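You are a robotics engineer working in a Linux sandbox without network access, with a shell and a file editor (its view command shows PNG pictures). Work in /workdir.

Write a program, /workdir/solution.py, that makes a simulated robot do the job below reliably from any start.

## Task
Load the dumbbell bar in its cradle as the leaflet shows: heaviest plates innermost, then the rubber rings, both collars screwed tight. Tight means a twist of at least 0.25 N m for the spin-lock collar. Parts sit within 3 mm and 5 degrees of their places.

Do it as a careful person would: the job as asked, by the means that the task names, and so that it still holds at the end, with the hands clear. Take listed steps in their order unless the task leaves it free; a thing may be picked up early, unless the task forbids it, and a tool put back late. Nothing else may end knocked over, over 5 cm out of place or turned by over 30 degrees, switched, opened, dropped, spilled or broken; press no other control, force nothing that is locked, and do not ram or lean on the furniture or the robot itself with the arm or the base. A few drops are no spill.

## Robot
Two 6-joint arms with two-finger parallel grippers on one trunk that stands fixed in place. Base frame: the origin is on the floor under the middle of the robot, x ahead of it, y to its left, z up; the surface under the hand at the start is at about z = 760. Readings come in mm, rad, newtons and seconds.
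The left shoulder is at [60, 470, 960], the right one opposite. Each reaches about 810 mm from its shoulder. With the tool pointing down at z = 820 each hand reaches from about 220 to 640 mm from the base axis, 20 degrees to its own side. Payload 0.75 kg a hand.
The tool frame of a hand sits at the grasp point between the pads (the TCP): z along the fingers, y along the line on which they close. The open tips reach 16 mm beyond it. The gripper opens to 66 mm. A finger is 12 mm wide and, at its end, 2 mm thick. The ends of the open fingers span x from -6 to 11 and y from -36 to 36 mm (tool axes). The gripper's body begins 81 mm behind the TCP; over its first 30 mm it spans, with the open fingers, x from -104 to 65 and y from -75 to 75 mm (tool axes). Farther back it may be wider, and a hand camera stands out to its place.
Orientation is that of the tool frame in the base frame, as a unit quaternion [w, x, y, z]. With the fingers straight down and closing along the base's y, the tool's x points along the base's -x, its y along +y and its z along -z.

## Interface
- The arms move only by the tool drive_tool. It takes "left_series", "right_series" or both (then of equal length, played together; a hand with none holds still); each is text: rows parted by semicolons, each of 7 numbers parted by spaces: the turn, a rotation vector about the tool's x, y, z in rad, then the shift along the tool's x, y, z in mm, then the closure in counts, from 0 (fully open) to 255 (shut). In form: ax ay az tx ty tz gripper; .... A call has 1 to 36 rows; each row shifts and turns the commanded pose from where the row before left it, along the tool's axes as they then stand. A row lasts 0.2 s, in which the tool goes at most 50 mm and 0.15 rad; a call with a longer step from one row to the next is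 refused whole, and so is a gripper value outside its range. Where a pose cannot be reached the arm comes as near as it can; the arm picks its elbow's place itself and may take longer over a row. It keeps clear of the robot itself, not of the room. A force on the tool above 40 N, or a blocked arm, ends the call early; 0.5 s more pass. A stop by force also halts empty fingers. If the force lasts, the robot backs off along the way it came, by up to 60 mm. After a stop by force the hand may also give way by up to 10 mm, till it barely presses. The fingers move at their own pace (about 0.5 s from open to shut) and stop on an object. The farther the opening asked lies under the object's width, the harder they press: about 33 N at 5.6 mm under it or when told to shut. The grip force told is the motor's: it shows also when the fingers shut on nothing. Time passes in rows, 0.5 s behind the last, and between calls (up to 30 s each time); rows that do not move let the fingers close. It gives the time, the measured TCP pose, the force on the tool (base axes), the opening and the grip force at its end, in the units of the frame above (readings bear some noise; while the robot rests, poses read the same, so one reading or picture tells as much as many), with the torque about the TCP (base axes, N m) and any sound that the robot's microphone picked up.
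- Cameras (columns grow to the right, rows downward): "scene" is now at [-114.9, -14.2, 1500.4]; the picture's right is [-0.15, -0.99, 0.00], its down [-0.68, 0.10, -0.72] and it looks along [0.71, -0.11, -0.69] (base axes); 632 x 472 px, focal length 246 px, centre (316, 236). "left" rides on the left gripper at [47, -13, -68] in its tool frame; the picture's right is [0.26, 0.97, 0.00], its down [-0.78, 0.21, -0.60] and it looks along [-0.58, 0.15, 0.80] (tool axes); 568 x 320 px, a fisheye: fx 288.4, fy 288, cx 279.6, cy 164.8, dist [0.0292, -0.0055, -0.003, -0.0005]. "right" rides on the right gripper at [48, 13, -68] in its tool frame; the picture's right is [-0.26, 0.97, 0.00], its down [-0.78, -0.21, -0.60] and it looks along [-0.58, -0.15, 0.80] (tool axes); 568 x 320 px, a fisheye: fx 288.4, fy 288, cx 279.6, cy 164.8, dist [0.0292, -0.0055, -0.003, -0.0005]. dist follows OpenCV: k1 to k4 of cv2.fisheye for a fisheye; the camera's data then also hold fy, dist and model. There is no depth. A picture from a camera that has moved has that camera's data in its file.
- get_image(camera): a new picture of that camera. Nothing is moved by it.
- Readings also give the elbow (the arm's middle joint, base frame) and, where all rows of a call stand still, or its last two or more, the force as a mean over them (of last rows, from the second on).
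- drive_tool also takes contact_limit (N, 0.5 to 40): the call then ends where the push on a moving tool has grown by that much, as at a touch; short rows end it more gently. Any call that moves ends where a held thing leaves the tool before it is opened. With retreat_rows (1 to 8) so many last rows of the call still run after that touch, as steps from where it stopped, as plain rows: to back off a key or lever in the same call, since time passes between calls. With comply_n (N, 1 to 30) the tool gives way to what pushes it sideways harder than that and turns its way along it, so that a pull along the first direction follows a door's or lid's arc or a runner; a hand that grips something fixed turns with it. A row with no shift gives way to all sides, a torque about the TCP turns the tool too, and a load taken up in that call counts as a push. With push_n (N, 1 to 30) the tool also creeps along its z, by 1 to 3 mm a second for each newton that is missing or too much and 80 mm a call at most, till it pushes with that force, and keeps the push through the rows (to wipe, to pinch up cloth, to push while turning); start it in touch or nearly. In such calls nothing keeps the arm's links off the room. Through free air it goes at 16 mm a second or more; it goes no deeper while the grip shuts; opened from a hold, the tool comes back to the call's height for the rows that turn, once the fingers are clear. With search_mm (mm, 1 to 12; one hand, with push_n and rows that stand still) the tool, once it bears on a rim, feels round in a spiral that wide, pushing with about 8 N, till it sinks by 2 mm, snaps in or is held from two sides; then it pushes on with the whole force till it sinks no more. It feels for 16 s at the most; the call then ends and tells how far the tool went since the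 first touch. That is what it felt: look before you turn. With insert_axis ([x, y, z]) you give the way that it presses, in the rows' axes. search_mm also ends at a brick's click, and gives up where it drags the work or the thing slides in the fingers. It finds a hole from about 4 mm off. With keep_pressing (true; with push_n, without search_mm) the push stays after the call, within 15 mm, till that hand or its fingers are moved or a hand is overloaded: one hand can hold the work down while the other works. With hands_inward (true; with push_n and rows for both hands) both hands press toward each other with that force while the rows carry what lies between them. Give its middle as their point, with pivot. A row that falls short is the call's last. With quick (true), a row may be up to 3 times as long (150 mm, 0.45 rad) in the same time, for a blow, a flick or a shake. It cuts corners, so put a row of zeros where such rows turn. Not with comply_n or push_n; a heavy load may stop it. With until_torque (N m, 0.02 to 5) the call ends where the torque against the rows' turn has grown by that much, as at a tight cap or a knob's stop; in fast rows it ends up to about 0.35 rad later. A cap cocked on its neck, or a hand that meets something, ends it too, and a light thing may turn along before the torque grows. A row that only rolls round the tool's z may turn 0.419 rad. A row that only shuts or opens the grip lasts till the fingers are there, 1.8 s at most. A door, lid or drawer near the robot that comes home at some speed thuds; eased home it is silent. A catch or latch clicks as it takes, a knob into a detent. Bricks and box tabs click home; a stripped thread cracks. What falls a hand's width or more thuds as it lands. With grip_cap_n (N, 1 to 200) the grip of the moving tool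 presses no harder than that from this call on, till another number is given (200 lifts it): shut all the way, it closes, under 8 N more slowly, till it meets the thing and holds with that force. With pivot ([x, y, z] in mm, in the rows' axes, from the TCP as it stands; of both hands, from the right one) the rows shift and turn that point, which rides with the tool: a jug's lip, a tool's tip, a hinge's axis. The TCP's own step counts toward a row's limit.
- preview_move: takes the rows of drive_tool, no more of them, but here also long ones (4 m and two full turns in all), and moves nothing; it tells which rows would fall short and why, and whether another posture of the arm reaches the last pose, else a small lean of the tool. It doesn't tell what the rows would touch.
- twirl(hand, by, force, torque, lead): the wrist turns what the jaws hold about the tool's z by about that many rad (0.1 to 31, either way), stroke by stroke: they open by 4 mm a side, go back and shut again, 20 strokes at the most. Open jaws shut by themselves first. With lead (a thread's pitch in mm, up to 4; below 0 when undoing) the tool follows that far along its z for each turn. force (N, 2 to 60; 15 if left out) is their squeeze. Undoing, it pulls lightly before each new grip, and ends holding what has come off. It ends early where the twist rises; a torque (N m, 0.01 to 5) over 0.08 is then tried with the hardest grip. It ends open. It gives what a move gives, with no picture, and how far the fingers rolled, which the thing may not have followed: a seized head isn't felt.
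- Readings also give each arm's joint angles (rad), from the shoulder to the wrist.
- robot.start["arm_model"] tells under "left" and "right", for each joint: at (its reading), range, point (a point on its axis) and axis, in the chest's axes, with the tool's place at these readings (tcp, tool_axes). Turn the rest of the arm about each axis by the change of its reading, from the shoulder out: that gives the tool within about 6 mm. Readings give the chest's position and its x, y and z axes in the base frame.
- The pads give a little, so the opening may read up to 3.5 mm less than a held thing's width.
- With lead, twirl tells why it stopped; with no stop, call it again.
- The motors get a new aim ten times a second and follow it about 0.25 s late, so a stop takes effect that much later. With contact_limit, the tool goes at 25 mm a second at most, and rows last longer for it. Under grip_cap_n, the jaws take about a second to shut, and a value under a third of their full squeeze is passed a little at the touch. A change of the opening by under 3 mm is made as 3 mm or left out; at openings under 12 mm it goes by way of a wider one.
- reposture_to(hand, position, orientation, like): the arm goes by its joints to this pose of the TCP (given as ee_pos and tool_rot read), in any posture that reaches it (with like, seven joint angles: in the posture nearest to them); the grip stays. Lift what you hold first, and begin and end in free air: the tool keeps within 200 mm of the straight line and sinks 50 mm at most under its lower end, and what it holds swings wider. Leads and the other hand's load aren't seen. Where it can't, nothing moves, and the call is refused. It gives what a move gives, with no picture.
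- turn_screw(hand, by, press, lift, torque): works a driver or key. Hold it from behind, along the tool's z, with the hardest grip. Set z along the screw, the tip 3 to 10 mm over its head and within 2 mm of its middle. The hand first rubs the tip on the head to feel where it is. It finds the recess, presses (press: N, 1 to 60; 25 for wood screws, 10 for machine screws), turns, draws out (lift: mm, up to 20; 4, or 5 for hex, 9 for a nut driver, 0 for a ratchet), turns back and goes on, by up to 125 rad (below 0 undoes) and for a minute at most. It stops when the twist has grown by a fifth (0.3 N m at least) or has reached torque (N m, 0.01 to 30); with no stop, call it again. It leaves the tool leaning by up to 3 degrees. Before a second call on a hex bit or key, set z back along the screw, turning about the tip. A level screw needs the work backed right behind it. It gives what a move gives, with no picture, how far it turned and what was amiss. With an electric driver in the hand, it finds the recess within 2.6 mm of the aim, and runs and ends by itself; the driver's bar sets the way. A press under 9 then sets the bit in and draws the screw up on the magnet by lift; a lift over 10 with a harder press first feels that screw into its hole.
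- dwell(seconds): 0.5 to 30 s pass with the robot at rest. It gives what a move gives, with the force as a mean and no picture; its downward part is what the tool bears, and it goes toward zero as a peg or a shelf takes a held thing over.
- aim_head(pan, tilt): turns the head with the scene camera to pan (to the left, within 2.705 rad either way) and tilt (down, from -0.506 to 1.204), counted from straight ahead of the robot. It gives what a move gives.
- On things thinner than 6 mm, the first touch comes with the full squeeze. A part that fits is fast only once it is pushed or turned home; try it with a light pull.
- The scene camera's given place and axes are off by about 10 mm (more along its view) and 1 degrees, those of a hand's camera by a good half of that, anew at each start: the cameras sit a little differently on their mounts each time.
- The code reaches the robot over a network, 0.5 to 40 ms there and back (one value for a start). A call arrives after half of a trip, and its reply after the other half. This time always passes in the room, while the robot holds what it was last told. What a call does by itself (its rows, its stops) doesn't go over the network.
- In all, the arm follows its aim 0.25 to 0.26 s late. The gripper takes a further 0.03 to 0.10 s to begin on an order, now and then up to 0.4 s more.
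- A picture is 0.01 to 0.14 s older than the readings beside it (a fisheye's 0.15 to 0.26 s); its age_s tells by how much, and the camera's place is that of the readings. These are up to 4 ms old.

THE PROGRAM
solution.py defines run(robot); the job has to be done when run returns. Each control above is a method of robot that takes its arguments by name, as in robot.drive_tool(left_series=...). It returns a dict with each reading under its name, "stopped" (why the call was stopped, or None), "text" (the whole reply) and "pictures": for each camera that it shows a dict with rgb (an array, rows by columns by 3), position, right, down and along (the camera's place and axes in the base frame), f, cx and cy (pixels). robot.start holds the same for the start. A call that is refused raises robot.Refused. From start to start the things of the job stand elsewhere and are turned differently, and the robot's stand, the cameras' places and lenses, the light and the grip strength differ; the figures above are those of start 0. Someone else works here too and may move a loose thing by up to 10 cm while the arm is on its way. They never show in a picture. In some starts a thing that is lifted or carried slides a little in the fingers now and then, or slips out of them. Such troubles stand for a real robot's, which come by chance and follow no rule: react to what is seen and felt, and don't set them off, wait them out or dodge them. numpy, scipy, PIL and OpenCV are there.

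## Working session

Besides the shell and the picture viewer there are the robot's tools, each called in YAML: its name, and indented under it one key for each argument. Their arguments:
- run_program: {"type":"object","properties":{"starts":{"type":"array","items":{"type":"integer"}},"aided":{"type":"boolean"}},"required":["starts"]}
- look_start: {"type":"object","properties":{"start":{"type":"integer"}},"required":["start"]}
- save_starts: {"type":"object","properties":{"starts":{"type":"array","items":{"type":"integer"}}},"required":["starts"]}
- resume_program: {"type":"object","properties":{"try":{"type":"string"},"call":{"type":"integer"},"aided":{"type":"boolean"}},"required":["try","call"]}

Start 0 reads:
time_s: 0.0
left_ee_pos: [309.9, 170.0, 1119.7]
left_tool_rot: [-0.005, 0.001, 1.0, 0.005]
left_ft_force: [-0.3, -0.1, 0.0]
left_moment: [-0.01, 0.0, 0.0]
left_grip_width: 65.9
left_gripper_force: 0.1
left_joint angles: [0.874, 0.143, 0.0, 1.19, 0.002, 1.824, 0.873]
left_elbow: [124.9, 392.1, 1247.9]
right_ee_pos: [329.9, -124.9, 1054.3]
right_tool_rot: [-0.003, -0.002, 1.0, -0.007]
right_ft_force: [0.4, -0.3, 0.6]
right_moment: [0.01, -0.01, 0.01]
right_grip_width: 65.9
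right_gripper_force: 0.0
right_joint angles: [0.908, 0.288, 0.0, 1.206, -0.002, 1.663, 0.904]
right_elbow: [147.1, -358.0, 1230.9]
chest position: [0.1, 0.1, 960.0]
chest axes: [[1.0, 0.0, 0.0], [0.0, 1.0, 0.0], [0.0, 0.0, 1.0]]
head pan, tilt: [-0.152, 0.763]
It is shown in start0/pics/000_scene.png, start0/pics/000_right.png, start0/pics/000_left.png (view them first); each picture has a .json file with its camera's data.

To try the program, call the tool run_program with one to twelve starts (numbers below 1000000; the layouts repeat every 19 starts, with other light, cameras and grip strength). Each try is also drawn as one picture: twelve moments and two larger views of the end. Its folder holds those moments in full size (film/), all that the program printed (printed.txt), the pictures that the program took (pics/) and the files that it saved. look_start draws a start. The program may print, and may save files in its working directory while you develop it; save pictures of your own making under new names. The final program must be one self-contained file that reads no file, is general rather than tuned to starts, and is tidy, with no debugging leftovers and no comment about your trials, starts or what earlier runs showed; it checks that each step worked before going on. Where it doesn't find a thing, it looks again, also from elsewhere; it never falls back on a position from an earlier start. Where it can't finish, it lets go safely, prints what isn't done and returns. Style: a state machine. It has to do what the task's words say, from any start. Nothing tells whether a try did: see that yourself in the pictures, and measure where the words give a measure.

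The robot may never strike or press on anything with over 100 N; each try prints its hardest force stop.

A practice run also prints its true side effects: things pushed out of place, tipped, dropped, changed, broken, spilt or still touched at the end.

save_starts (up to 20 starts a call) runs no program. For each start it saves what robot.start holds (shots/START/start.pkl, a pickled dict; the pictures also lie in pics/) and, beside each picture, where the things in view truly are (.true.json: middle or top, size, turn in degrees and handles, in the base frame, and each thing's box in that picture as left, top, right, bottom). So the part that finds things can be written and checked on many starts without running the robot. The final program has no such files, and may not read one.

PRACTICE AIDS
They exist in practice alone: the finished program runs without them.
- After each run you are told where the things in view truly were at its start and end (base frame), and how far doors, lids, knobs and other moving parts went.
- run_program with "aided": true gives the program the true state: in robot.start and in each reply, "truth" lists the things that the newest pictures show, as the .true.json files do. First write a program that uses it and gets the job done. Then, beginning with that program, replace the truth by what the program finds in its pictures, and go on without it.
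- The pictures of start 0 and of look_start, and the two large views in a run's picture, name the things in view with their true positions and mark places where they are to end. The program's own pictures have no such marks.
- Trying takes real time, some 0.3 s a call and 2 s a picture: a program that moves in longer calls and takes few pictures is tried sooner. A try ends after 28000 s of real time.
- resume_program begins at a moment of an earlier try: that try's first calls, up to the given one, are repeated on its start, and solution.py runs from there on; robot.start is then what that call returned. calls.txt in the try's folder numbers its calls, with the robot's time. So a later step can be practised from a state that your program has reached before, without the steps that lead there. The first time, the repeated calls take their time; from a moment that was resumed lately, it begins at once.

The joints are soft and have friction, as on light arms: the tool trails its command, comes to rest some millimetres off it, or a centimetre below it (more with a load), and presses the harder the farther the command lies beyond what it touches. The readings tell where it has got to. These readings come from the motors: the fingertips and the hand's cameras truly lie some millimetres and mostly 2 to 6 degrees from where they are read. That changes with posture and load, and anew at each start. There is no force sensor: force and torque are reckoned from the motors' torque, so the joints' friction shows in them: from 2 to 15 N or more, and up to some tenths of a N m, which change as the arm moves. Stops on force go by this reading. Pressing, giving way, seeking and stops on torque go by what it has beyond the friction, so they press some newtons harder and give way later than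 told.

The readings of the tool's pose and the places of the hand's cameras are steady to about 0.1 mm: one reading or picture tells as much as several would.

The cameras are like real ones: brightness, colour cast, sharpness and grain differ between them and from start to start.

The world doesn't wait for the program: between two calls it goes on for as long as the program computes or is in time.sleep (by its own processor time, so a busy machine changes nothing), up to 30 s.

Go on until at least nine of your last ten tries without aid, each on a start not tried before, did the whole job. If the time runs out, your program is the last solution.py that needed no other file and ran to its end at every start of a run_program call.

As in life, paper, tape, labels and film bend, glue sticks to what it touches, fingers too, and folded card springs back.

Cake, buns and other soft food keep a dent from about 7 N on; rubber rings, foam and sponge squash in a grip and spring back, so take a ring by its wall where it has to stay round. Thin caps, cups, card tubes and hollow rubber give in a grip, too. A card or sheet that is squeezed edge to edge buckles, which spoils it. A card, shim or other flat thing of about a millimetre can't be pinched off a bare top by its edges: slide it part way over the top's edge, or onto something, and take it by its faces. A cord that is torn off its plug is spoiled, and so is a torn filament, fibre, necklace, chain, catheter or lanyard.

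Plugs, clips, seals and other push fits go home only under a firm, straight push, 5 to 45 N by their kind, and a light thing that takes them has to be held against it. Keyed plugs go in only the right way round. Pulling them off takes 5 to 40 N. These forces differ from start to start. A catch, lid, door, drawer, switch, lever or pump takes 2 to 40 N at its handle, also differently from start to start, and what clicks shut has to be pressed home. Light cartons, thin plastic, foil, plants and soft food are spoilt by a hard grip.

```bash
cd /workdir && ls -laR . | head -50 && cat start0/pics/*.json; nproc; free -g; python3 -c "import cv2, scipy, numpy; print(cv2.__version__, scipy.__version__, numpy.__version__)"
```

```text
.:
total 16
drwxr-xr-x  4 agent agent 4096 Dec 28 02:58 .
drwxr-xr-x 22 root  root  4096 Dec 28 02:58 ..
drwxr-xr-x  2 agent agent 4096 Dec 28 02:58 pics
drwxr-xr-x  3 agent agent 4096 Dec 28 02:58 start0

./pics:
total 8
drwxr-xr-x 2 agent agent 4096 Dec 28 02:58 .
drwxr-xr-x 4 agent agent 4096 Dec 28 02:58 ..

./start0:
total 12
drwxr-xr-x 3 agent agent 4096 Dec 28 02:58 .
drwxr-xr-x 4 agent agent 4096 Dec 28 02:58 ..
drwxr-xr-x 2 agent agent 4096 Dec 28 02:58 pics

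./start0/pics:
total 972
drwxr-xr-x 2 agent agent   4096 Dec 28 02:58 .
drwxr-xr-x 3 agent agent   4096 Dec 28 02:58 ..
-rw-r--r-- 1 agent agent    269 Jan  1  1970 000_left.json
-rw-r--r-- 1 agent agent 282946 Jan  1  1970 000_left.png
-rw-r--r-- 1 agent agent    275 Jan  1  1970 000_right.json
-rw-r--r-- 1 agent agent 246452 Jan  1  1970 000_right.png
-rw-r--r-- 1 agent agent    198 Jan  1  1970 000_scene.json
-rw-r--r-- 1 agent agent 434969 Jan  1  1970 000_scene.png
{"position": [263.0, 156.2, 1187.9], "right": [-0.254, 0.9672, 0.0128], "down": [0.7825, 0.1977, 0.5904], "along": [0.5685, 0.16, -0.807], "f": 288.4, "cx": 279.6, "cy": 164.8, "fy": 288.0, "dist": [0.0292, -0.0055, -0.003, -0.0005], "model": "fisheye", "age_s": 0.218}{"position": [282.2, -111.7, 1122.7], "right": [0.2531, 0.9673, -0.0153], "down": [0.7805, -0.1948, 0.594], "along": [0.5715, -0.1623, -0.8043], "f": 288.4, "cx": 279.6, "cy": 164.8, "fy": 288.0, "dist": [0.0292, -0.0055, -0.003, -0.0005], "model": "fisheye", "age_s": 0.241}{"position": [-114.9, -14.2, 1500.4], "right": [-0.1517, -0.9884, 0.0], "down": [-0.6832, 0.1049, -0.7226], "along": [0.7143, -0.1096, -0.6912], "f": 245.5, "cx": 316.0, "cy": 236.0, "age_s": 0.019}2
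               total        used        free      shared  buff/cache   available
Mem:               3           0           3           0           0           3
Swap:              0           0           0
4.12.0 1.16.1 2.3.5
```

View /workdir/start0/pics/000_scene.png

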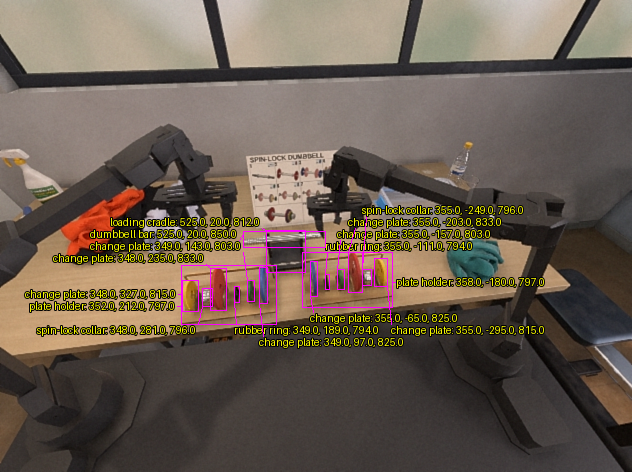

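View /workdir/start0/pics/000_right.png

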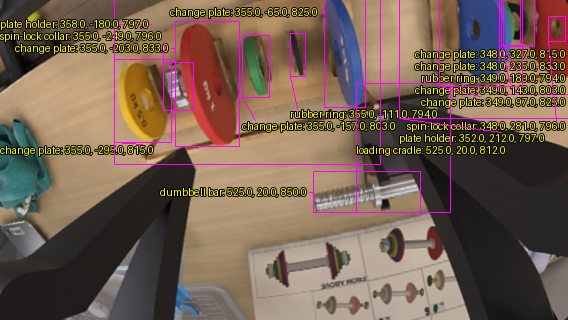

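View /workdir/start0/pics/000_left.png

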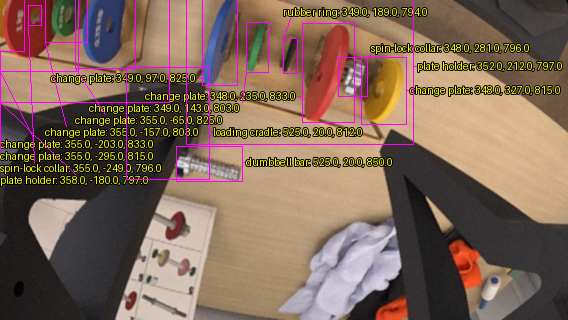

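save_starts:
  starts: [0,1,2,3,4,5,6,7,8,9,10,11,12,13,14,15,16,17,18]

```text
shots/0: start.pkl, pics/000_scene.true.json, pics/000_right.true.json, pics/000_left.true.json
shots/1: start.pkl, pics/000_scene.true.json, pics/000_right.true.json, pics/000_left.true.json
shots/2: start.pkl, pics/000_scene.true.json, pics/000_right.true.json, pics/000_left.true.json
shots/3: start.pkl, pics/000_scene.true.json, pics/000_right.true.json, pics/000_left.true.json
shots/4: start.pkl, pics/000_scene.true.json, pics/000_right.true.json, pics/000_left.true.json
shots/5: start.pkl, pics/000_scene.true.json, pics/000_right.true.json, pics/000_left.true.json
shots/6: start.pkl, pics/000_scene.true.json, pics/000_right.true.json, pics/000_left.true.json
shots/7: start.pkl, pics/000_scene.true.json, pics/000_right.true.json, pics/000_left.true.json
shots/8: start.pkl, pics/000_scene.true.json, pics/000_right.true.json, pics/000_left.true.json
shots/9: start.pkl, pics/000_scene.true.json, pics/000_right.true.json, pics/000_left.true.json
shots/10: start.pkl, pics/000_scene.true.json, pics/000_right.true.json, pics/000_left.true.json
shots/11: start.pkl, pics/000_scene.true.json, pics/000_right.true.json, pics/000_left.true.json
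shots/12: start.pkl, pics/000_scene.true.json, pics/000_right.true.json, pics/000_left.true.json
shots/13: start.pkl, pics/000_scene.true.json, pics/000_right.true.json, pics/000_left.true.json
shots/14: start.pkl, pics/000_scene.true.json, pics/000_right.true.json, pics/000_left.true.json
shots/15: start.pkl, pics/000_scene.true.json, pics/000_right.true.json, pics/000_left.true.json
shots/16: start.pkl, pics/000_scene.true.json, pics/000_right.true.json, pics/000_left.true.json
shots/17: start.pkl, pics/000_scene.true.json, pics/000_right.true.json, pics/000_left.true.json
shots/18: start.pkl, pics/000_scene.true.json, pics/000_right.true.json, pics/000_left.true.json
```

look_start:
  start: 1

```text
time_s: 0.0
left_ee_pos: [343.1, 238.0, 1090.5]
left_tool_rot: [-0.006, 0.002, 1.0, 0.003]
left_ft_force: [-0.1, 0.2, -0.4]
left_moment: [0.02, -0.01, -0.02]
left_grip_width: 66.1
left_gripper_force: 0.1
left_joint angles: [0.686, 0.037, 0.0, 1.426, 0.003, 1.693, 0.682]
left_elbow: [115.0, 425.0, 1258.2]
right_ee_pos: [279.8, -68.8, 1054.2]
right_tool_rot: [-0.004, -0.003, 1.0, -0.006]
right_ft_force: [-0.6, 0.4, -0.8]
right_moment: [-0.03, -0.01, -0.01]
right_grip_width: 66.1
right_gripper_force: 0.2
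right_joint angles: [1.07, 0.363, 0.0, 1.091, 0.0, 1.702, 1.063]
right_elbow: [137.9, -328.0, 1219.0]
chest position: [0.0, -0.0, 960.1]
chest axes: [[1.0, 0.0, 0.0], [0.0, 1.0, 0.0], [0.0, 0.0, 1.0]]
head pan, tilt: [-0.068, 1.038]
pictures: runs/002_start1/pics/000_scene.png, runs/002_start1/pics/000_right.png, runs/002_start1/pics/000_left.png
```

```bash
cd /workdir && ls -R shots/0 runs && cat shots/0/pics/000_scene.true.json && python3 -c "
import pickle
d=pickle.load(open('shots/0/start.pkl','rb'))
for k,v in d.items():
    if k=='pictures':
        for c,p in v.items():
            print(c,{a:(b if a!='rgb' else b.shape) for a,b in p.items()})
    else: print(k,repr(v))
"
```

```text
runs:
002_start1

runs/002_start1:
pics

runs/002_start1/pics:
000_left.json
000_left.png
000_right.json
000_right.png
000_scene.json
000_scene.png

shots/0:
pics
start.pkl

shots/0/pics:
000_left.json
000_left.png
000_left.true.json
000_right.json
000_right.png
000_right.true.json
000_scene.json
000_scene.png
000_scene.true.json
{"time_s": 0.0, "things": [{"name": "change plate", "centre": [348.0, 327.0, 815.0], "size": [93.0, 93.0, 10.0], "yaw": 88.0, "tilt": 90, "foot_top_z": [769.0, 862.0], "box": [182, 280, 198, 311]}, {"name": "change plate", "centre": [348.0, 235.0, 833.0], "size": [128.0, 128.0, 10.0], "yaw": 87.0, "tilt": 90, "foot_top_z": [769.0, 897.0], "box": [210, 268, 226, 310]}, {"name": "rubber ring", "centre": [349.0, 189.0, 794.0], "size": [49.0, 49.0, 5.0], "yaw": 88.0, "tilt": 90, "foot_top_z": [769.0, 818.0], "box": [234, 286, 239, 302]}, {"name": "change plate", "centre": [349.0, 143.0, 803.0], "size": [68.0, 68.0, 10.0], "yaw": 88.0, "tilt": 90, "foot_top_z": [769.0, 837.0], "box": [247, 280, 254, 301]}, {"name": "change plate", "centre": [349.0, 97.0, 825.0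], "size": [113.0, 113.0, 10.0], "yaw": 87.0, "tilt": 90, "foot_top_z": [769.0, 882.0], "box": [259, 267, 267, 303]}, {"name": "change plate", "centre": [355.0, -65.0, 825.0], "size": [113.0, 113.0, 10.0], "yaw": 172.0, "tilt": 90, "foot_top_z": [769.0, 882.0], "box": [310, 261, 317, 296]}, {"name": "rubber ring", "centre": [355.0, -111.0, 794.0], "size": [49.0, 49.0, 5.0], "yaw": 172.0, "tilt": 90, "foot_top_z": [769.0, 818.0], "box": [325, 274, 329, 289]}, {"name": "change plate", "centre": [355.0, -157.0, 803.0], "size": [68.0, 68.0, 10.0], "yaw": 172.0, "tilt": 90, "foot_top_z": [769.0, 837.0], "box": [337, 269, 344, 289]}, {"name": "change plate", "centre": [355.0, -203.0, 833.0], "size": [128.0, 128.0, 10.0], "yaw": 170.0, "tilt": 90, "foot_top_z": [769.0, 897.0], "box": [348, 252, 362, 292]}, {"name": "change plate", "centre": [355.0, -295.0, 815.0], "size": [93.0, 93.0, 10.0], "yaw": 172.0, "tilt": 90, "foot_top_z": [769.0, 862.0], "box": [374, 258, 387, 286]}, {"name": "spin-lock collar", "centre": [348.0, 281.0, 796.0], "size": [55.0, 51.0, 20.0], "yaw": -89.0, "tilt": 90, "foot_top_z": [769.0, 824.0], "box": [202, 288, 212, 306]}, {"name": "spin-lock collar", "centre": [355.0, -249.0, 796.0], "size": [55.0, 51.0, 20.0], "yaw": -91.0, "tilt": 90, "foot_top_z": [769.0, 824.0], "box": [362, 269, 371, 285]}, {"name": "plate holder", "centre": [358.0, -180.0, 797.0], "size": [290.0, 141.0, 75.0], "yaw": -90.0, "tilt": 0, "foot_top_z": [760.0, 835.0], "box": [302, 252, 392, 307]}, {"name": "dumbbell bar", "centre": [525.0, 20.0, 850.0], "size": [296.0, 43.0, 43.0], "yaw": -90.0, "tilt": 0, "foot_top_z": [828.0, 871.0], "box": [243, 231, 325, 247]}, {"name": "plate holder", "centre": [352.0, 212.0, 797.0], "size": [290.0, 141.0, 75.0], "yaw": -90.0, "tilt": 0, "foot_top_z":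 [760.0, 835.0], "box": [181, 265, 276, 324]}, {"name": "loading cradle", "centre": [525.0, 20.0, 812.0], "size": [132.0, 160.0, 104.0], "yaw": -90.0, "tilt": 0, "foot_top_z": [760.0, 864.0], "box": [266, 230, 305, 272]}]}stopped None
text 'time_s: 0.0\nleft_ee_pos: [309.9, 170.0, 1119.7]\nleft_tool_rot: [-0.005, 0.001, 1.0, 0.005]\nleft_ft_force: [-0.3, -0.1, 0.0]\nleft_moment: [-0.01, 0.0, 0.0]\nleft_grip_width: 65.9\nleft_gripper_force: 0.1\nleft_joint angles: [0.874, 0.143, 0.0, 1.19, 0.002, 1.824, 0.873]\nleft_elbow: [124.9, 392.1, 1247.9]\nright_ee_pos: [329.9, -124.9, 1054.3]\nright_tool_rot: [-0.003, -0.002, 1.0, -0.007]\nright_ft_force: [0.4, -0.3, 0.6]\nright_moment: [0.01, -0.01, 0.01]\nright_grip_width: 65.9\nright_gripper_force: 0.0\nright_joint angles: [0.908, 0.288, 0.0, 1.206, -0.002, 1.663, 0.904]\nright_elbow: [147.1, -358.0, 1230.9]\nchest position: [0.1, 0.1, 960.0]\nchest axes: [[1.0, 0.0, 0.0], [0.0, 1.0, 0.0], [0.0, 0.0, 1.0]]\nhead pan, tilt: [-0.152, 0.763]'
time_s 0.0
left_ee_pos [309.9, 170.0, 1119.7]
left_tool_rot [-0.005, 0.001, 1.0, 0.005]
left_ft_force [-0.3, -0.1, 0.0]
left_moment [-0.01, 0.0, 0.0]
left_grip_width 65.9
left_gripper_force 0.1
left_joint angles [0.874, 0.143, 0.0, 1.19, 0.002, 1.824, 0.873]
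left_elbow [124.9, 392.1, 1247.9]
right_ee_pos [329.9, -124.9, 1054.3]
right_tool_rot [-0.003, -0.002, 1.0, -0.007]
right_ft_force [0.4, -0.3, 0.6]
right_moment [0.01, -0.01, 0.01]
right_grip_width 65.9
right_gripper_force 0.0
right_joint angles [0.908, 0.288, 0.0, 1.206, -0.002, 1.663, 0.904]
right_elbow [147.1, -358.0, 1230.9]
chest position [0.1, 0.1, 960.0]
chest axes [[1.0, 0.0, 0.0], [0.0, 1.0, 0.0], [0.0, 0.0, 1.0]]
head pan, tilt [-0.152, 0.763]
scene {'position': array([-114.9,  -14.2, 1500.4]), 'right': array([-0.1517, -0.9884,  0.    ]), 'down': array([-0.6832,  0.1049, -0.7226]), 'along': array([ 0.7143, -0.1096, -0.6912]), 'f': 245.5, 'cx': 316.0, 'cy': 236.0, 'age_s': 0.019, 'rgb': (472, 632, 3)}
right {'position': array([ 282.2, -111.7, 1122.7]), 'right': array([ 0.2531,  0.9673, -0.0153]), 'down': array([ 0.7805, -0.1948,  0.594 ]), 'along': array([ 0.5715, -0.1623, -0.8043]), 'f': 288.4, 'cx': 279.6, 'cy': 164.8, 'fy': 288.0, 'dist': array([ 0.0292, -0.0055, -0.003 , -0.0005]), 'model': 'fisheye', 'age_s': 0.241, 'rgb': (320, 568, 3)}
left {'position': array([ 263. ,  156.2, 1187.9]), 'right': array([-0.254 ,  0.9672,  0.0128]), 'down': array([0.7825, 0.1977, 0.5904]), 'along': array([ 0.5685,  0.16  , -0.807 ]), 'f': 288.4, 'cx': 279.6, 'cy': 164.8, 'fy': 288.0, 'dist': array([ 0.0292, -0.0055, -0.003 , -0.0005]), 'model': 'fisheye', 'age_s': 0.218, 'rgb': (320, 568, 3)}
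arm_model {'left': {'at': [0.87493, 0.14277, 0.00017, 1.18979, 0.00227, 1.82439, 0.87284], 'range': [[-3.05433, 3.05433], [-1.81514, 1.22173], [0.0, 0.0], [0.03491, 3.10669], [-3.05433, 3.05433], [-1.8326, 2.19911], [-3.05433, 3.05433]], 'point': [[60.0, 470.0, -48.0], [60.0, 470.0, 0.0], [60.0, 470.0, 0.0], [125.2, 392.0, 288.5], [249.8, 242.8, 335.7], [312.1, 168.2, 359.3], [310.9, 169.3, 254.5]], 'axis': [[0.0, 0.0, -1.0], [0.7675, 0.6411, 0.0], [0.0, 0.0, 0.0], [0.7675, 0.6411, 0.0], [-0.623, 0.7458, -0.236], [0.7678, 0.6407, -0.0021], [0.0115, -0.0105, 0.9999]], 'slides': [False, False, False, False, False, False, False], 'tcp': [309.8, 170.3, 159.5], 'tool_axes': [[-0.9999, 0.0017, 0.0108], [0.0019, 0.9999, 0.0105], [-0.0107, 0.0105, -0.9999]]}, 'right': {'at': [0.90809, 0.28728, 0.0, 1.20655, -0.00227, 1.66382, 0.90443], 'range': [[-3.05433, 3.05433], [-1.81514, 1.22173], [0.0, 0.0], [0.03491, 3.10669], [-3.05433, 3.05433], [-1.8326, 2.19911], [-3.05433, 3.05433]], 'point': [[60.0, -470.0, -48.1], [60.0, -470.0, 0.0], [60.0, -470.0, 0.0], [147.4, -358.0, 270.8], [270.1, -200.8, 286.2], [331.4, -122.2, 293.9], [330.6, -123.6, 189.2]], 'axis': [[0.0, 0.0, 1.0], [-0.7884, 0.6152, 0.0], [0.0, 0.0, 0.0], [-0.7884, 0.6152, 0.0], [0.6134, 0.786, 0.077], [-0.7883, 0.6153, -0.0023], [-0.008, -0.014, -0.9999]], 'slides': [False, False, False, False, False, False, False], 'tcp': [329.9, -125.0, 94.2], 'tool_axes': [[-1.0, -0.0028, 0.0073], [-0.0029, 0.9999, -0.014], [-0.0072, -0.014, -0.9999]]}}
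```

View /workdir/runs/002_start1/pics/000_scene.png

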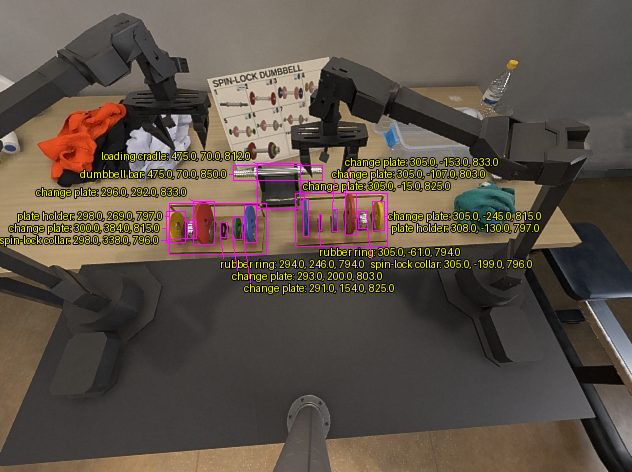

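```bash
cd /workdir && python3 -c "
import json,pickle
for s in range(19):
    d=pickle.load(open(f'shots/{s}/start.pkl','rb'))
    t=json.load(open(f'shots/{s}/pics/000_scene.true.json'))['things']
    print('==',s,'L',d['left_ee_pos'],'R',d['right_ee_pos'],d['head pan, tilt'],d['pictures']['scene']['position'], d['pictures']['scene']['f'], d['pictures']['left']['f'])
    for o in sorted(t,key=lambda o:(o['name'] in('dumbbell bar','loading cradle'),o['name']=='plate holder',-o['centre'][1])):
        print('   ',o['name'][:12].ljust(12),o['centre'],o['size'],o['yaw'],o['tilt'])
" > layouts.txt; head -130 layouts.txt
```

```text
== 0 L [309.9, 170.0, 1119.7] R [329.9, -124.9, 1054.3] [-0.152, 0.763] [-114.9  -14.2 1500.4] 245.5 288.4
    change plate [348.0, 327.0, 815.0] [93.0, 93.0, 10.0] 88.0 90
    spin-lock co [348.0, 281.0, 796.0] [55.0, 51.0, 20.0] -89.0 90
    change plate [348.0, 235.0, 833.0] [128.0, 128.0, 10.0] 87.0 90
    rubber ring  [349.0, 189.0, 794.0] [49.0, 49.0, 5.0] 88.0 90
    change plate [349.0, 143.0, 803.0] [68.0, 68.0, 10.0] 88.0 90
    change plate [349.0, 97.0, 825.0] [113.0, 113.0, 10.0] 87.0 90
    change plate [355.0, -65.0, 825.0] [113.0, 113.0, 10.0] 172.0 90
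    rubber ring  [355.0, -111.0, 794.0] [49.0, 49.0, 5.0] 172.0 90
    change plate [355.0, -157.0, 803.0] [68.0, 68.0, 10.0] 172.0 90
    change plate [355.0, -203.0, 833.0] [128.0, 128.0, 10.0] 170.0 90
    spin-lock co [355.0, -249.0, 796.0] [55.0, 51.0, 20.0] -91.0 90
    change plate [355.0, -295.0, 815.0] [93.0, 93.0, 10.0] 172.0 90
    plate holder [352.0, 212.0, 797.0] [290.0, 141.0, 75.0] -90.0 0
    plate holder [358.0, -180.0, 797.0] [290.0, 141.0, 75.0] -90.0 0
    dumbbell bar [525.0, 20.0, 850.0] [296.0, 43.0, 43.0] -90.0 0
    loading crad [525.0, 20.0, 812.0] [132.0, 160.0, 104.0] -90.0 0
== 1 L [343.1, 238.0, 1090.5] R [279.8, -68.8, 1054.2] [-0.068, 1.038] [-132.4   -5.1 1477. ] 248.7 288.4
    change plate [300.0, 384.0, 815.0] [93.0, 93.0, 10.0] 86.0 90
    spin-lock co [298.0, 338.0, 796.0] [55.0, 51.0, 20.0] -92.0 90
    change plate [296.0, 292.0, 833.0] [128.0, 128.0, 10.0] 86.0 90
    rubber ring  [294.0, 246.0, 794.0] [49.0, 49.0, 5.0] 86.0 90
    change plate [293.0, 200.0, 803.0] [68.0, 68.0, 10.0] 86.0 90
    change plate [291.0, 154.0, 825.0] [113.0, 113.0, 10.0] 86.0 90
    change plate [305.0, -15.0, 825.0] [113.0, 113.0, 10.0] 172.0 90
    rubber ring  [305.0, -61.0, 794.0] [49.0, 49.0, 5.0] 172.0 90
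    change plate [305.0, -107.0, 803.0] [68.0, 68.0, 10.0] 172.0 90
    change plate [305.0, -153.0, 833.0] [128.0, 128.0, 10.0] 170.0 90
    spin-lock co [305.0, -199.0, 796.0] [55.0, 51.0, 20.0] -91.0 90
    change plate [305.0, -245.0, 815.0] [93.0, 93.0, 10.0] 172.0 90
    plate holder [298.0, 269.0, 797.0] [290.0, 141.0, 75.0] -92.0 0
    plate holder [308.0, -130.0, 797.0] [290.0, 141.0, 75.0] -90.0 0
    dumbbell bar [475.0, 70.0, 850.0] [296.0, 43.0, 43.0] -90.0 0
    loading crad [475.0, 70.0, 812.0] [132.0, 160.0, 104.0] -90.0 0
== 2 L [321.1, 147.7, 1054.7] R [327.2, -132.1, 1054.7] [-0.183, 0.82] [-118.5  -16.3 1495.3] 245.0 288.4
    change plate [340.0, 330.0, 815.0] [93.0, 93.0, 10.0] 89.0 90
    spin-lock co [343.0, 284.0, 796.0] [55.0, 51.0, 20.0] -85.0 90
    change plate [346.0, 238.0, 833.0] [128.0, 128.0, 10.0] 89.0 90
    rubber ring  [348.0, 192.0, 794.0] [49.0, 49.0, 5.0] 89.0 90
    change plate [351.0, 146.0, 803.0] [68.0, 68.0, 10.0] 89.0 90
    change plate [354.0, 101.0, 825.0] [113.0, 113.0, 10.0] 89.0 90
    change plate [355.0, -65.0, 825.0] [113.0, 113.0, 10.0] 172.0 90
    rubber ring  [355.0, -111.0, 794.0] [49.0, 49.0, 5.0] 172.0 90
    change plate [355.0, -157.0, 803.0] [68.0, 68.0, 10.0] 172.0 90
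    change plate [355.0, -203.0, 833.0] [128.0, 128.0, 10.0] 170.0 90
    spin-lock co [355.0, -249.0, 796.0] [55.0, 51.0, 20.0] -91.0 90
    change plate [355.0, -295.0, 815.0] [93.0, 93.0, 10.0] 172.0 90
    plate holder [350.0, 215.0, 797.0] [290.0, 141.0, 75.0] -87.0 0
    plate holder [358.0, -180.0, 797.0] [290.0, 141.0, 75.0] -90.0 0
    dumbbell bar [525.0, 20.0, 850.0] [296.0, 43.0, 43.0] -90.0 0
    loading crad [525.0, 20.0, 812.0] [132.0, 160.0, 104.0] -90.0 0
== 3 L [270.9, 100.9, 1093.6] R [327.7, -129.7, 1054.6] [-0.077, 0.848] [-119.    -6.8 1492.7] 291.1 288.4
    change plate [355.0, 335.0, 815.0] [93.0, 93.0, 10.0] 88.0 90
    spin-lock co [355.0, 289.0, 796.0] [55.0, 51.0, 20.0] -89.0 90
    change plate [355.0, 243.0, 833.0] [128.0, 128.0, 10.0] 87.0 90
    rubber ring  [355.0, 197.0, 794.0] [49.0, 49.0, 5.0] 88.0 90
    change plate [355.0, 151.0, 803.0] [68.0, 68.0, 10.0] 88.0 90
    change plate [355.0, 105.0, 825.0] [113.0, 113.0, 10.0] 88.0 90
    change plate [355.0, -65.0, 825.0] [113.0, 113.0, 10.0] 172.0 90
    rubber ring  [355.0, -111.0, 794.0] [49.0, 49.0, 5.0] 172.0 90
    change plate [355.0, -157.0, 803.0] [68.0, 68.0, 10.0] 172.0 90
    change plate [355.0, -203.0, 833.0] [128.0, 128.0, 10.0] 170.0 90
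    spin-lock co [355.0, -249.0, 796.0] [55.0, 51.0, 20.0] -91.0 90
    change plate [355.0, -295.0, 815.0] [93.0, 93.0, 10.0] 172.0 90
    plate holder [358.0, 220.0, 797.0] [290.0, 141.0, 75.0] -90.0 0
    plate holder [358.0, -180.0, 797.0] [290.0, 141.0, 75.0] -90.0 0
    dumbbell bar [525.0, 20.0, 850.0] [296.0, 43.0, 43.0] -90.0 0
    loading crad [525.0, 20.0, 812.0] [132.0, 160.0, 104.0] -90.0 0
== 4 L [269.0, 106.3, 1099.3] R [262.9, -118.9, 1115.1] [-0.002, 0.923] [-1.2370e+02 -1.0000e-01  1.4862e+03] 285.8 288.4
    change plate [355.0, 335.0, 815.0] [93.0, 93.0, 10.0] 88.0 90
    spin-lock co [355.0, 289.0, 796.0] [55.0, 51.0, 20.0] -89.0 90
    change plate [355.0, 243.0, 833.0] [128.0, 128.0, 10.0] 87.0 90
    rubber ring  [355.0, 197.0, 794.0] [49.0, 49.0, 5.0] 88.0 90
    change plate [355.0, 151.0, 803.0] [68.0, 68.0, 10.0] 88.0 90
    change plate [355.0, 105.0, 825.0] [113.0, 113.0, 10.0] 88.0 90
    change plate [355.0, -65.0, 825.0] [113.0, 113.0, 10.0] 172.0 90
    rubber ring  [355.0, -111.0, 794.0] [49.0, 49.0, 5.0] 172.0 90
    change plate [355.0, -157.0, 803.0] [68.0, 68.0, 10.0] 172.0 90
    change plate [355.0, -203.0, 833.0] [128.0, 128.0, 10.0] 170.0 90
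    spin-lock co [355.0, -249.0, 796.0] [55.0, 51.0, 20.0] -91.0 90
    change plate [355.0, -295.0, 815.0] [93.0, 93.0, 10.0] 172.0 90
    plate holder [358.0, 220.0, 797.0] [290.0, 141.0, 75.0] -90.0 0
    plate holder [358.0, -180.0, 797.0] [290.0, 141.0, 75.0] -90.0 0
    dumbbell bar [525.0, 20.0, 850.0] [296.0, 43.0, 43.0] -90.0 0
    loading crad [525.0, 20.0, 812.0] [132.0, 160.0, 104.0] -90.0 0
== 5 L [294.3, 197.0, 1135.0] R [282.6, -55.2, 1053.6] [0.024, 0.78] [-114.8    2.2 1498.7] 239.1 288.4
    change plate [305.0, 385.0, 815.0] [93.0, 93.0, 10.0] 88.0 90
    spin-lock co [305.0, 339.0, 796.0] [55.0, 51.0, 20.0] -89.0 90
    change plate [305.0, 293.0, 833.0] [128.0, 128.0, 10.0] 87.0 90
    rubber ring  [305.0, 247.0, 794.0] [49.0, 49.0, 5.0] 88.0 90
    change plate [305.0, 201.0, 803.0] [68.0, 68.0, 10.0] 88.0 90
    change plate [305.0, 155.0, 825.0] [113.0, 113.0, 10.0] 88.0 90
    change plate [305.0, -15.0, 825.0] [113.0, 113.0, 10.0] 172.0 90
    rubber ring  [305.0, -61.0, 794.0] [49.0, 49.0, 5.0] 172.0 90
    change plate [305.0, -107.0, 803.0] [68.0, 68.0, 10.0] 172.0 90
    change plate [305.0, -153.0, 833.0] [128.0, 128.0, 10.0] 170.0 90
    spin-lock co [305.0, -199.0, 796.0] [55.0, 51.0, 20.0] -91.0 90
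    change plate [305.0, -245.0, 815.0] [93.0, 93.0, 10.0] 172.0 90
    plate holder [308.0, 270.0, 797.0] [290.0, 141.0, 75.0] -90.0 0
    plate holder [308.0, -130.0, 797.0] [290.0, 141.0, 75.0] -90.0 0
    dumbbell bar [475.0, 70.0, 850.0] [296.0, 43.0, 43.0] -90.0 0
    loading crad [475.0, 70.0, 812.0] [132.0, 160.0, 104.0] -90.0 0
== 6 L [293.9, 196.7, 1131.7] R [276.9, -80.1, 1054.5] [0.197, 0.88] [-122.4   17.  1489.9] 264.5 288.4
    change plate [305.0, 385.0, 815.0] [93.0, 93.0, 10.0] 88.0 90
    spin-lock co [305.0, 339.0, 796.0] [55.0, 51.0, 20.0] -89.0 90
    change plate [305.0, 293.0, 833.0] [128.0, 128.0, 10.0] 87.0 90
    rubber ring  [305.0, 247.0, 794.0] [49.0, 49.0, 5.0] 88.0 90
    change plate [305.0, 201.0, 803.0] [68.0, 68.0, 10.0] 88.0 90
    change plate [305.0, 155.0, 825.0] [113.0, 113.0, 10.0] 88.0 90
    change plate [294.0, -12.0, 825.0] [113.0, 113.0, 10.0] 175.0 90
    rubber ring  [296.0, -58.0, 794.0] [49.0, 49.0, 5.0] 175.0 90
    change plate [298.0, -104.0, 803.0] [68.0, 68.0, 10.0] 175.0 90
    change plate [301.0, -150.0, 833.0] [128.0, 128.0, 10.0] 173.0 90
    spin-lock co [303.0, -196.0, 796.0] [55.0, 51.0, 20.0] -88.0 90
    change plate [305.0, -242.0, 815.0] [93.0, 93.0, 10.0] 175.0 90
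    plate holder [308.0, 270.0, 797.0] [290.0, 141.0, 75.0] -90.0 0
    plate holder [302.0, -127.0, 797.0] [290.0, 141.0, 75.0] -87.0 0
    dumbbell bar [475.0, 70.0, 850.0] [296.0, 43.0, 43.0] -90.0 0
    loading crad [475.0, 70.0, 812.0] [132.0, 160.0, 104.0] -90.0 0
== 7 L [292.6, 199.5, 1125.6] R [276.8, -82.3, 1081.0] [0.274, 0.902] [-125.5   22.9 1487.9] 272.3 288.4
    change plate [297.0, 388.0, 815.0] [93.0, 93.0, 10.0] 89.0 90
    spin-lock co [298.0, 342.0, 796.0] [55.0, 51.0, 20.0] -87.0 90
    change plate [299.0, 296.0, 833.0] [128.0, 128.0, 10.0] 88.0 90
    rubber ring  [301.0, 250.0, 794.0] [49.0, 49.0, 5.0] 89.0 90
    change plate [302.0, 204.0, 803.0] [68.0, 68.0, 10.0] 89.0 90
    change plate [303.0, 158.0, 825.0] [113.0, 113.0, 10.0] 88.0 90
    change plate [305.0, -15.0, 825.0] [113.0, 113.0, 10.0] 172.0 90
    rubber ring  [305.0, -61.0, 794.0] [49.0, 49.0, 5.0] 172.0 90
    change plate [305.0, -107.0, 803.0] [68.0, 68.0, 10.0] 172.0 90
    change plate [305.0, -153.0, 833.0] [128.0, 128.0, 10.0] 170.0 90Traceback (most recent call last):
  File "<string>", line 8, in <module>
    print('   ',o['name'][:12].ljust(12),o['centre'],o['size'],o['yaw'],o['tilt'])
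                                                     ~^^^^^^^^
KeyError: 'size'
```

```bash
cd /workdir && mkdir -p view && python3 -c "
import cv2,numpy as np
ims=[cv2.imread(f'shots/{s}/pics/000_scene.png') for s in range(19)]
ims.append(np.zeros_like(ims[0]))
for k in range(0,20,6):
    sub=(ims[k:k+6]+[ims[-1]]*6)[:6]
    cv2.imwrite(f'view/scenes{k}.png',np.vstack([np.hstack(sub[:3]),np.hstack(sub[3:])]))
"
```

```text
(no output)
```

View /workdir/view/scenes0.png

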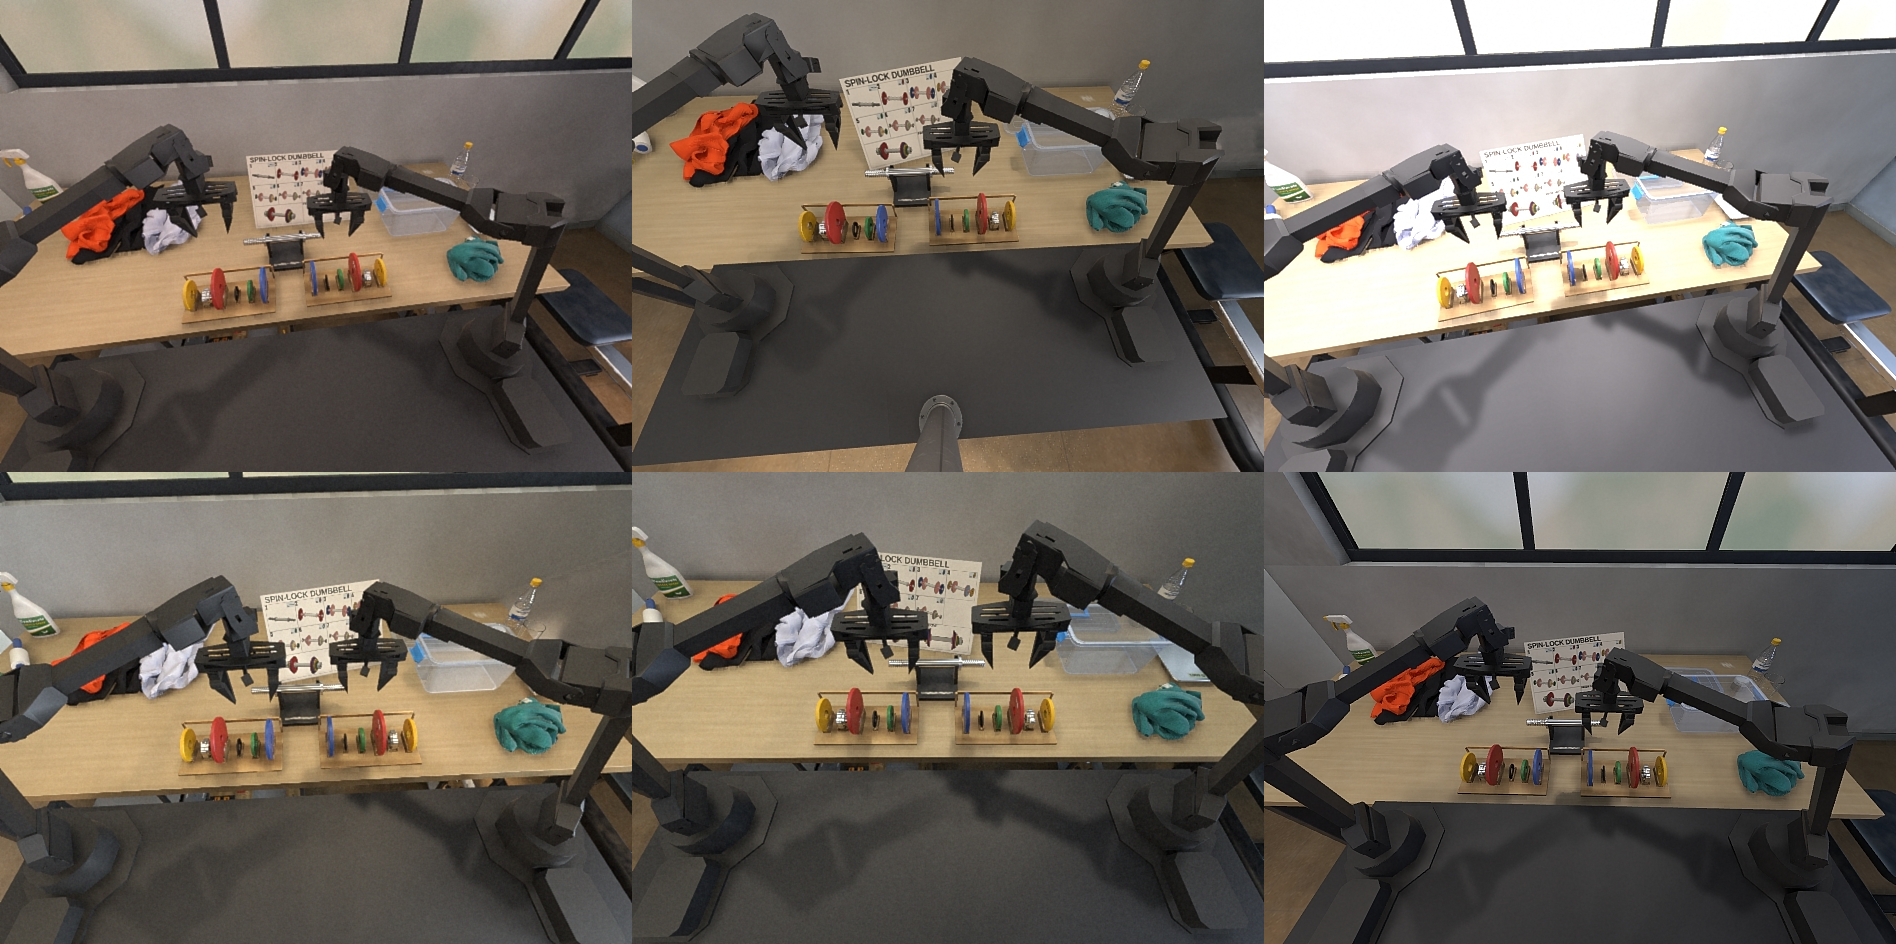

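```bash
cd /workdir && python3 -c "
import json,pickle
for s in range(19):
    d=pickle.load(open(f'shots/{s}/start.pkl','rb'))
    t=json.load(open(f'shots/{s}/pics/000_scene.true.json'))['things']
    out=[]
    for o in sorted(t,key=lambda o:(o['name'] in('dumbbell bar','loading cradle'),o['name']=='plate holder',-o.get('centre',[0,0,0])[1])):
        if 'size' not in o: print('   ??',o); continue
        if o['name'] in ('plate holder','dumbbell bar'): out.append(f\"{o['name'][:5]}{[int(c) for c in o['centre'][:2]]}/{o['yaw']}\")
        elif o['name']!='loading cradle': out.append(str(int(o['size'][0])))
    print(s,' '.join(out))
"
python3 -c "
import cv2,numpy as np
a=cv2.imread('/workdir/shots/4/pics/000_scene.png')[70:310,160:450]
cv2.imwrite('/workdir/view/a.png',cv2.resize(a,None,fx=5,fy=5,interpolation=cv2.INTER_CUBIC))
ims=[]
for s in (0,1,3,4):
  ims.append(np.hstack([cv2.imread(f'/workdir/shots/{s}/pics/000_{c}.png') for c in ('left','right')]))
cv2.imwrite('/workdir/view/b.png',cv2.resize(np.vstack(ims),None,fx=1.4,fy=1.4,interpolation=cv2.INTER_CUBIC))
"
```

```text
0 93 55 128 49 68 113 113 49 68 128 55 93 plate[352, 212]/-90.0 plate[358, -180]/-90.0 dumbb[525, 20]/-90.0
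1 93 55 128 49 68 113 113 49 68 128 55 93 plate[298, 269]/-92.0 plate[308, -130]/-90.0 dumbb[475, 70]/-90.0
2 93 55 128 49 68 113 113 49 68 128 55 93 plate[350, 215]/-87.0 plate[358, -180]/-90.0 dumbb[525, 20]/-90.0
3 93 55 128 49 68 113 113 49 68 128 55 93 plate[358, 220]/-90.0 plate[358, -180]/-90.0 dumbb[525, 20]/-90.0
4 93 55 128 49 68 113 113 49 68 128 55 93 plate[358, 220]/-90.0 plate[358, -180]/-90.0 dumbb[525, 20]/-90.0
5 93 55 128 49 68 113 113 49 68 128 55 93 plate[308, 270]/-90.0 plate[308, -130]/-90.0 dumbb[475, 70]/-90.0
6 93 55 128 49 68 113 113 49 68 128 55 93 plate[308, 270]/-90.0 plate[302, -127]/-87.0 dumbb[475, 70]/-90.0
7 93 55 128 49 68 113 113 49 68 128 55 93 plate[303, 273]/-88.0 plate[308, -130]/-90.0 dumbb[475, 70]/-90.0
8 93 55 128 49 68 113 113 49 68 128 55 93 plate[308, 270]/-90.0 plate[304, -130]/-90.0 dumbb[475, 70]/-90.0
9 93 55 128 49 68 113 113 49 68 128 55 93 plate[358, 220]/-90.0 plate[354, -179]/-90.0 dumbb[525, 20]/-90.0
10 93 55 128 49 68 113 113 49 68 128 55 93 plate[358, 220]/-90.0 plate[358, -180]/-90.0 dumbb[525, 20]/-90.0
   ?? {'name': 'table box left latch', 'centre': [587.0, -227.0, 879.0], 'handles': [[587.0, -228.0, 871.0]], 'moves': 'turns', 'axis': [-1.0, -0.02, 0.0], 'pivot': [587.0, -234.0, 898.0], 'now': 148.0, 'shut_open': [0.0, 150.0], 'box': [425, 140, 440, 167]}
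   ?? {'name': 'teal t-shirt', 'centre': [348.0, -535.0, 790.0], 'corners': [[338.0, -641.0, 773.0], [461.0, -572.0, 766.0], [349.0, -435.0, 769.0], [255.0, -440.0, 775.0]], 'top_z': 848.0, 'own_corners': [[271.0, -515.0, 762.0], [337.0, -564.0, 765.0], [336.0, -621.0, 761.0], [293.0, -446.0, 761.0]], 'lies_open': 0.18, 'neck': [447.0, -560.0, 769.0], 'box': [500, 226, 587, 292]}
   ?? {'name': 'table box right latch', 'centre': [593.0, -573.0, 879.0], 'handles': [[593.0, -572.0, 871.0]], 'moves': 'turns', 'axis': [1.0, 0.02, 0.0], 'pivot': [593.0, -566.0, 898.0], 'now': 148.0, 'shut_open': [0.0, 150.0], 'box': [548, 150, 565, 178]}
11 93 55 128 49 68 113 113 49 68 128 55 93 326
12 93 55 128 49 68 113 113 49 68 128 55 93 plate[298, 270]/-88.0 plate[303, -131]/-88.0 dumbb[475, 70]/-90.0
13 93 55 128 49 68 113 113 49 68 128 55 93 plate[297, 112]/-91.0 plate[308, -280]/-90.0 dumbb[475, -80]/-90.0
   ?? {'name': 'table box left latch', 'centre': [587.0, -477.0, 879.0], 'handles': [[587.0, -478.0, 871.0]], 'moves': 'turns', 'axis': [-1.0, -0.02, 0.0], 'pivot': [587.0, -484.0, 898.0], 'now': 148.0, 'shut_open': [0.0, 150.0], 'box': [423, 143, 439, 165]}
14 93 55 128 49 68 113 113 49 68 128 55 93 plate[308, 120]/-90.0 plate[308, -280]/-90.0 dumbb[475, -80]/-90.0
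15 93 55 128 49 68 113 113 49 68 128 55 93 plate[352, 215]/-92.0 plate[349, -180]/-92.0 dumbb[525, 20]/-90.0
16 93 55 128 49 68 113 113 49 68 128 55 93 plate[358, 220]/-90.0 plate[358, -180]/-90.0 dumbb[525, 20]/-90.0
17 93 55 128 49 68 113 113 49 68 128 55 93 plate[358, 170]/-90.0 plate[350, -233]/-91.0 dumbb[525, -30]/-90.0
18 93 55 128 49 68 113 113 49 68 128 55 93 plate[305, 273]/-91.0 plate[293, -132]/-89.0 dumbb[475, 70]/-90.0
```

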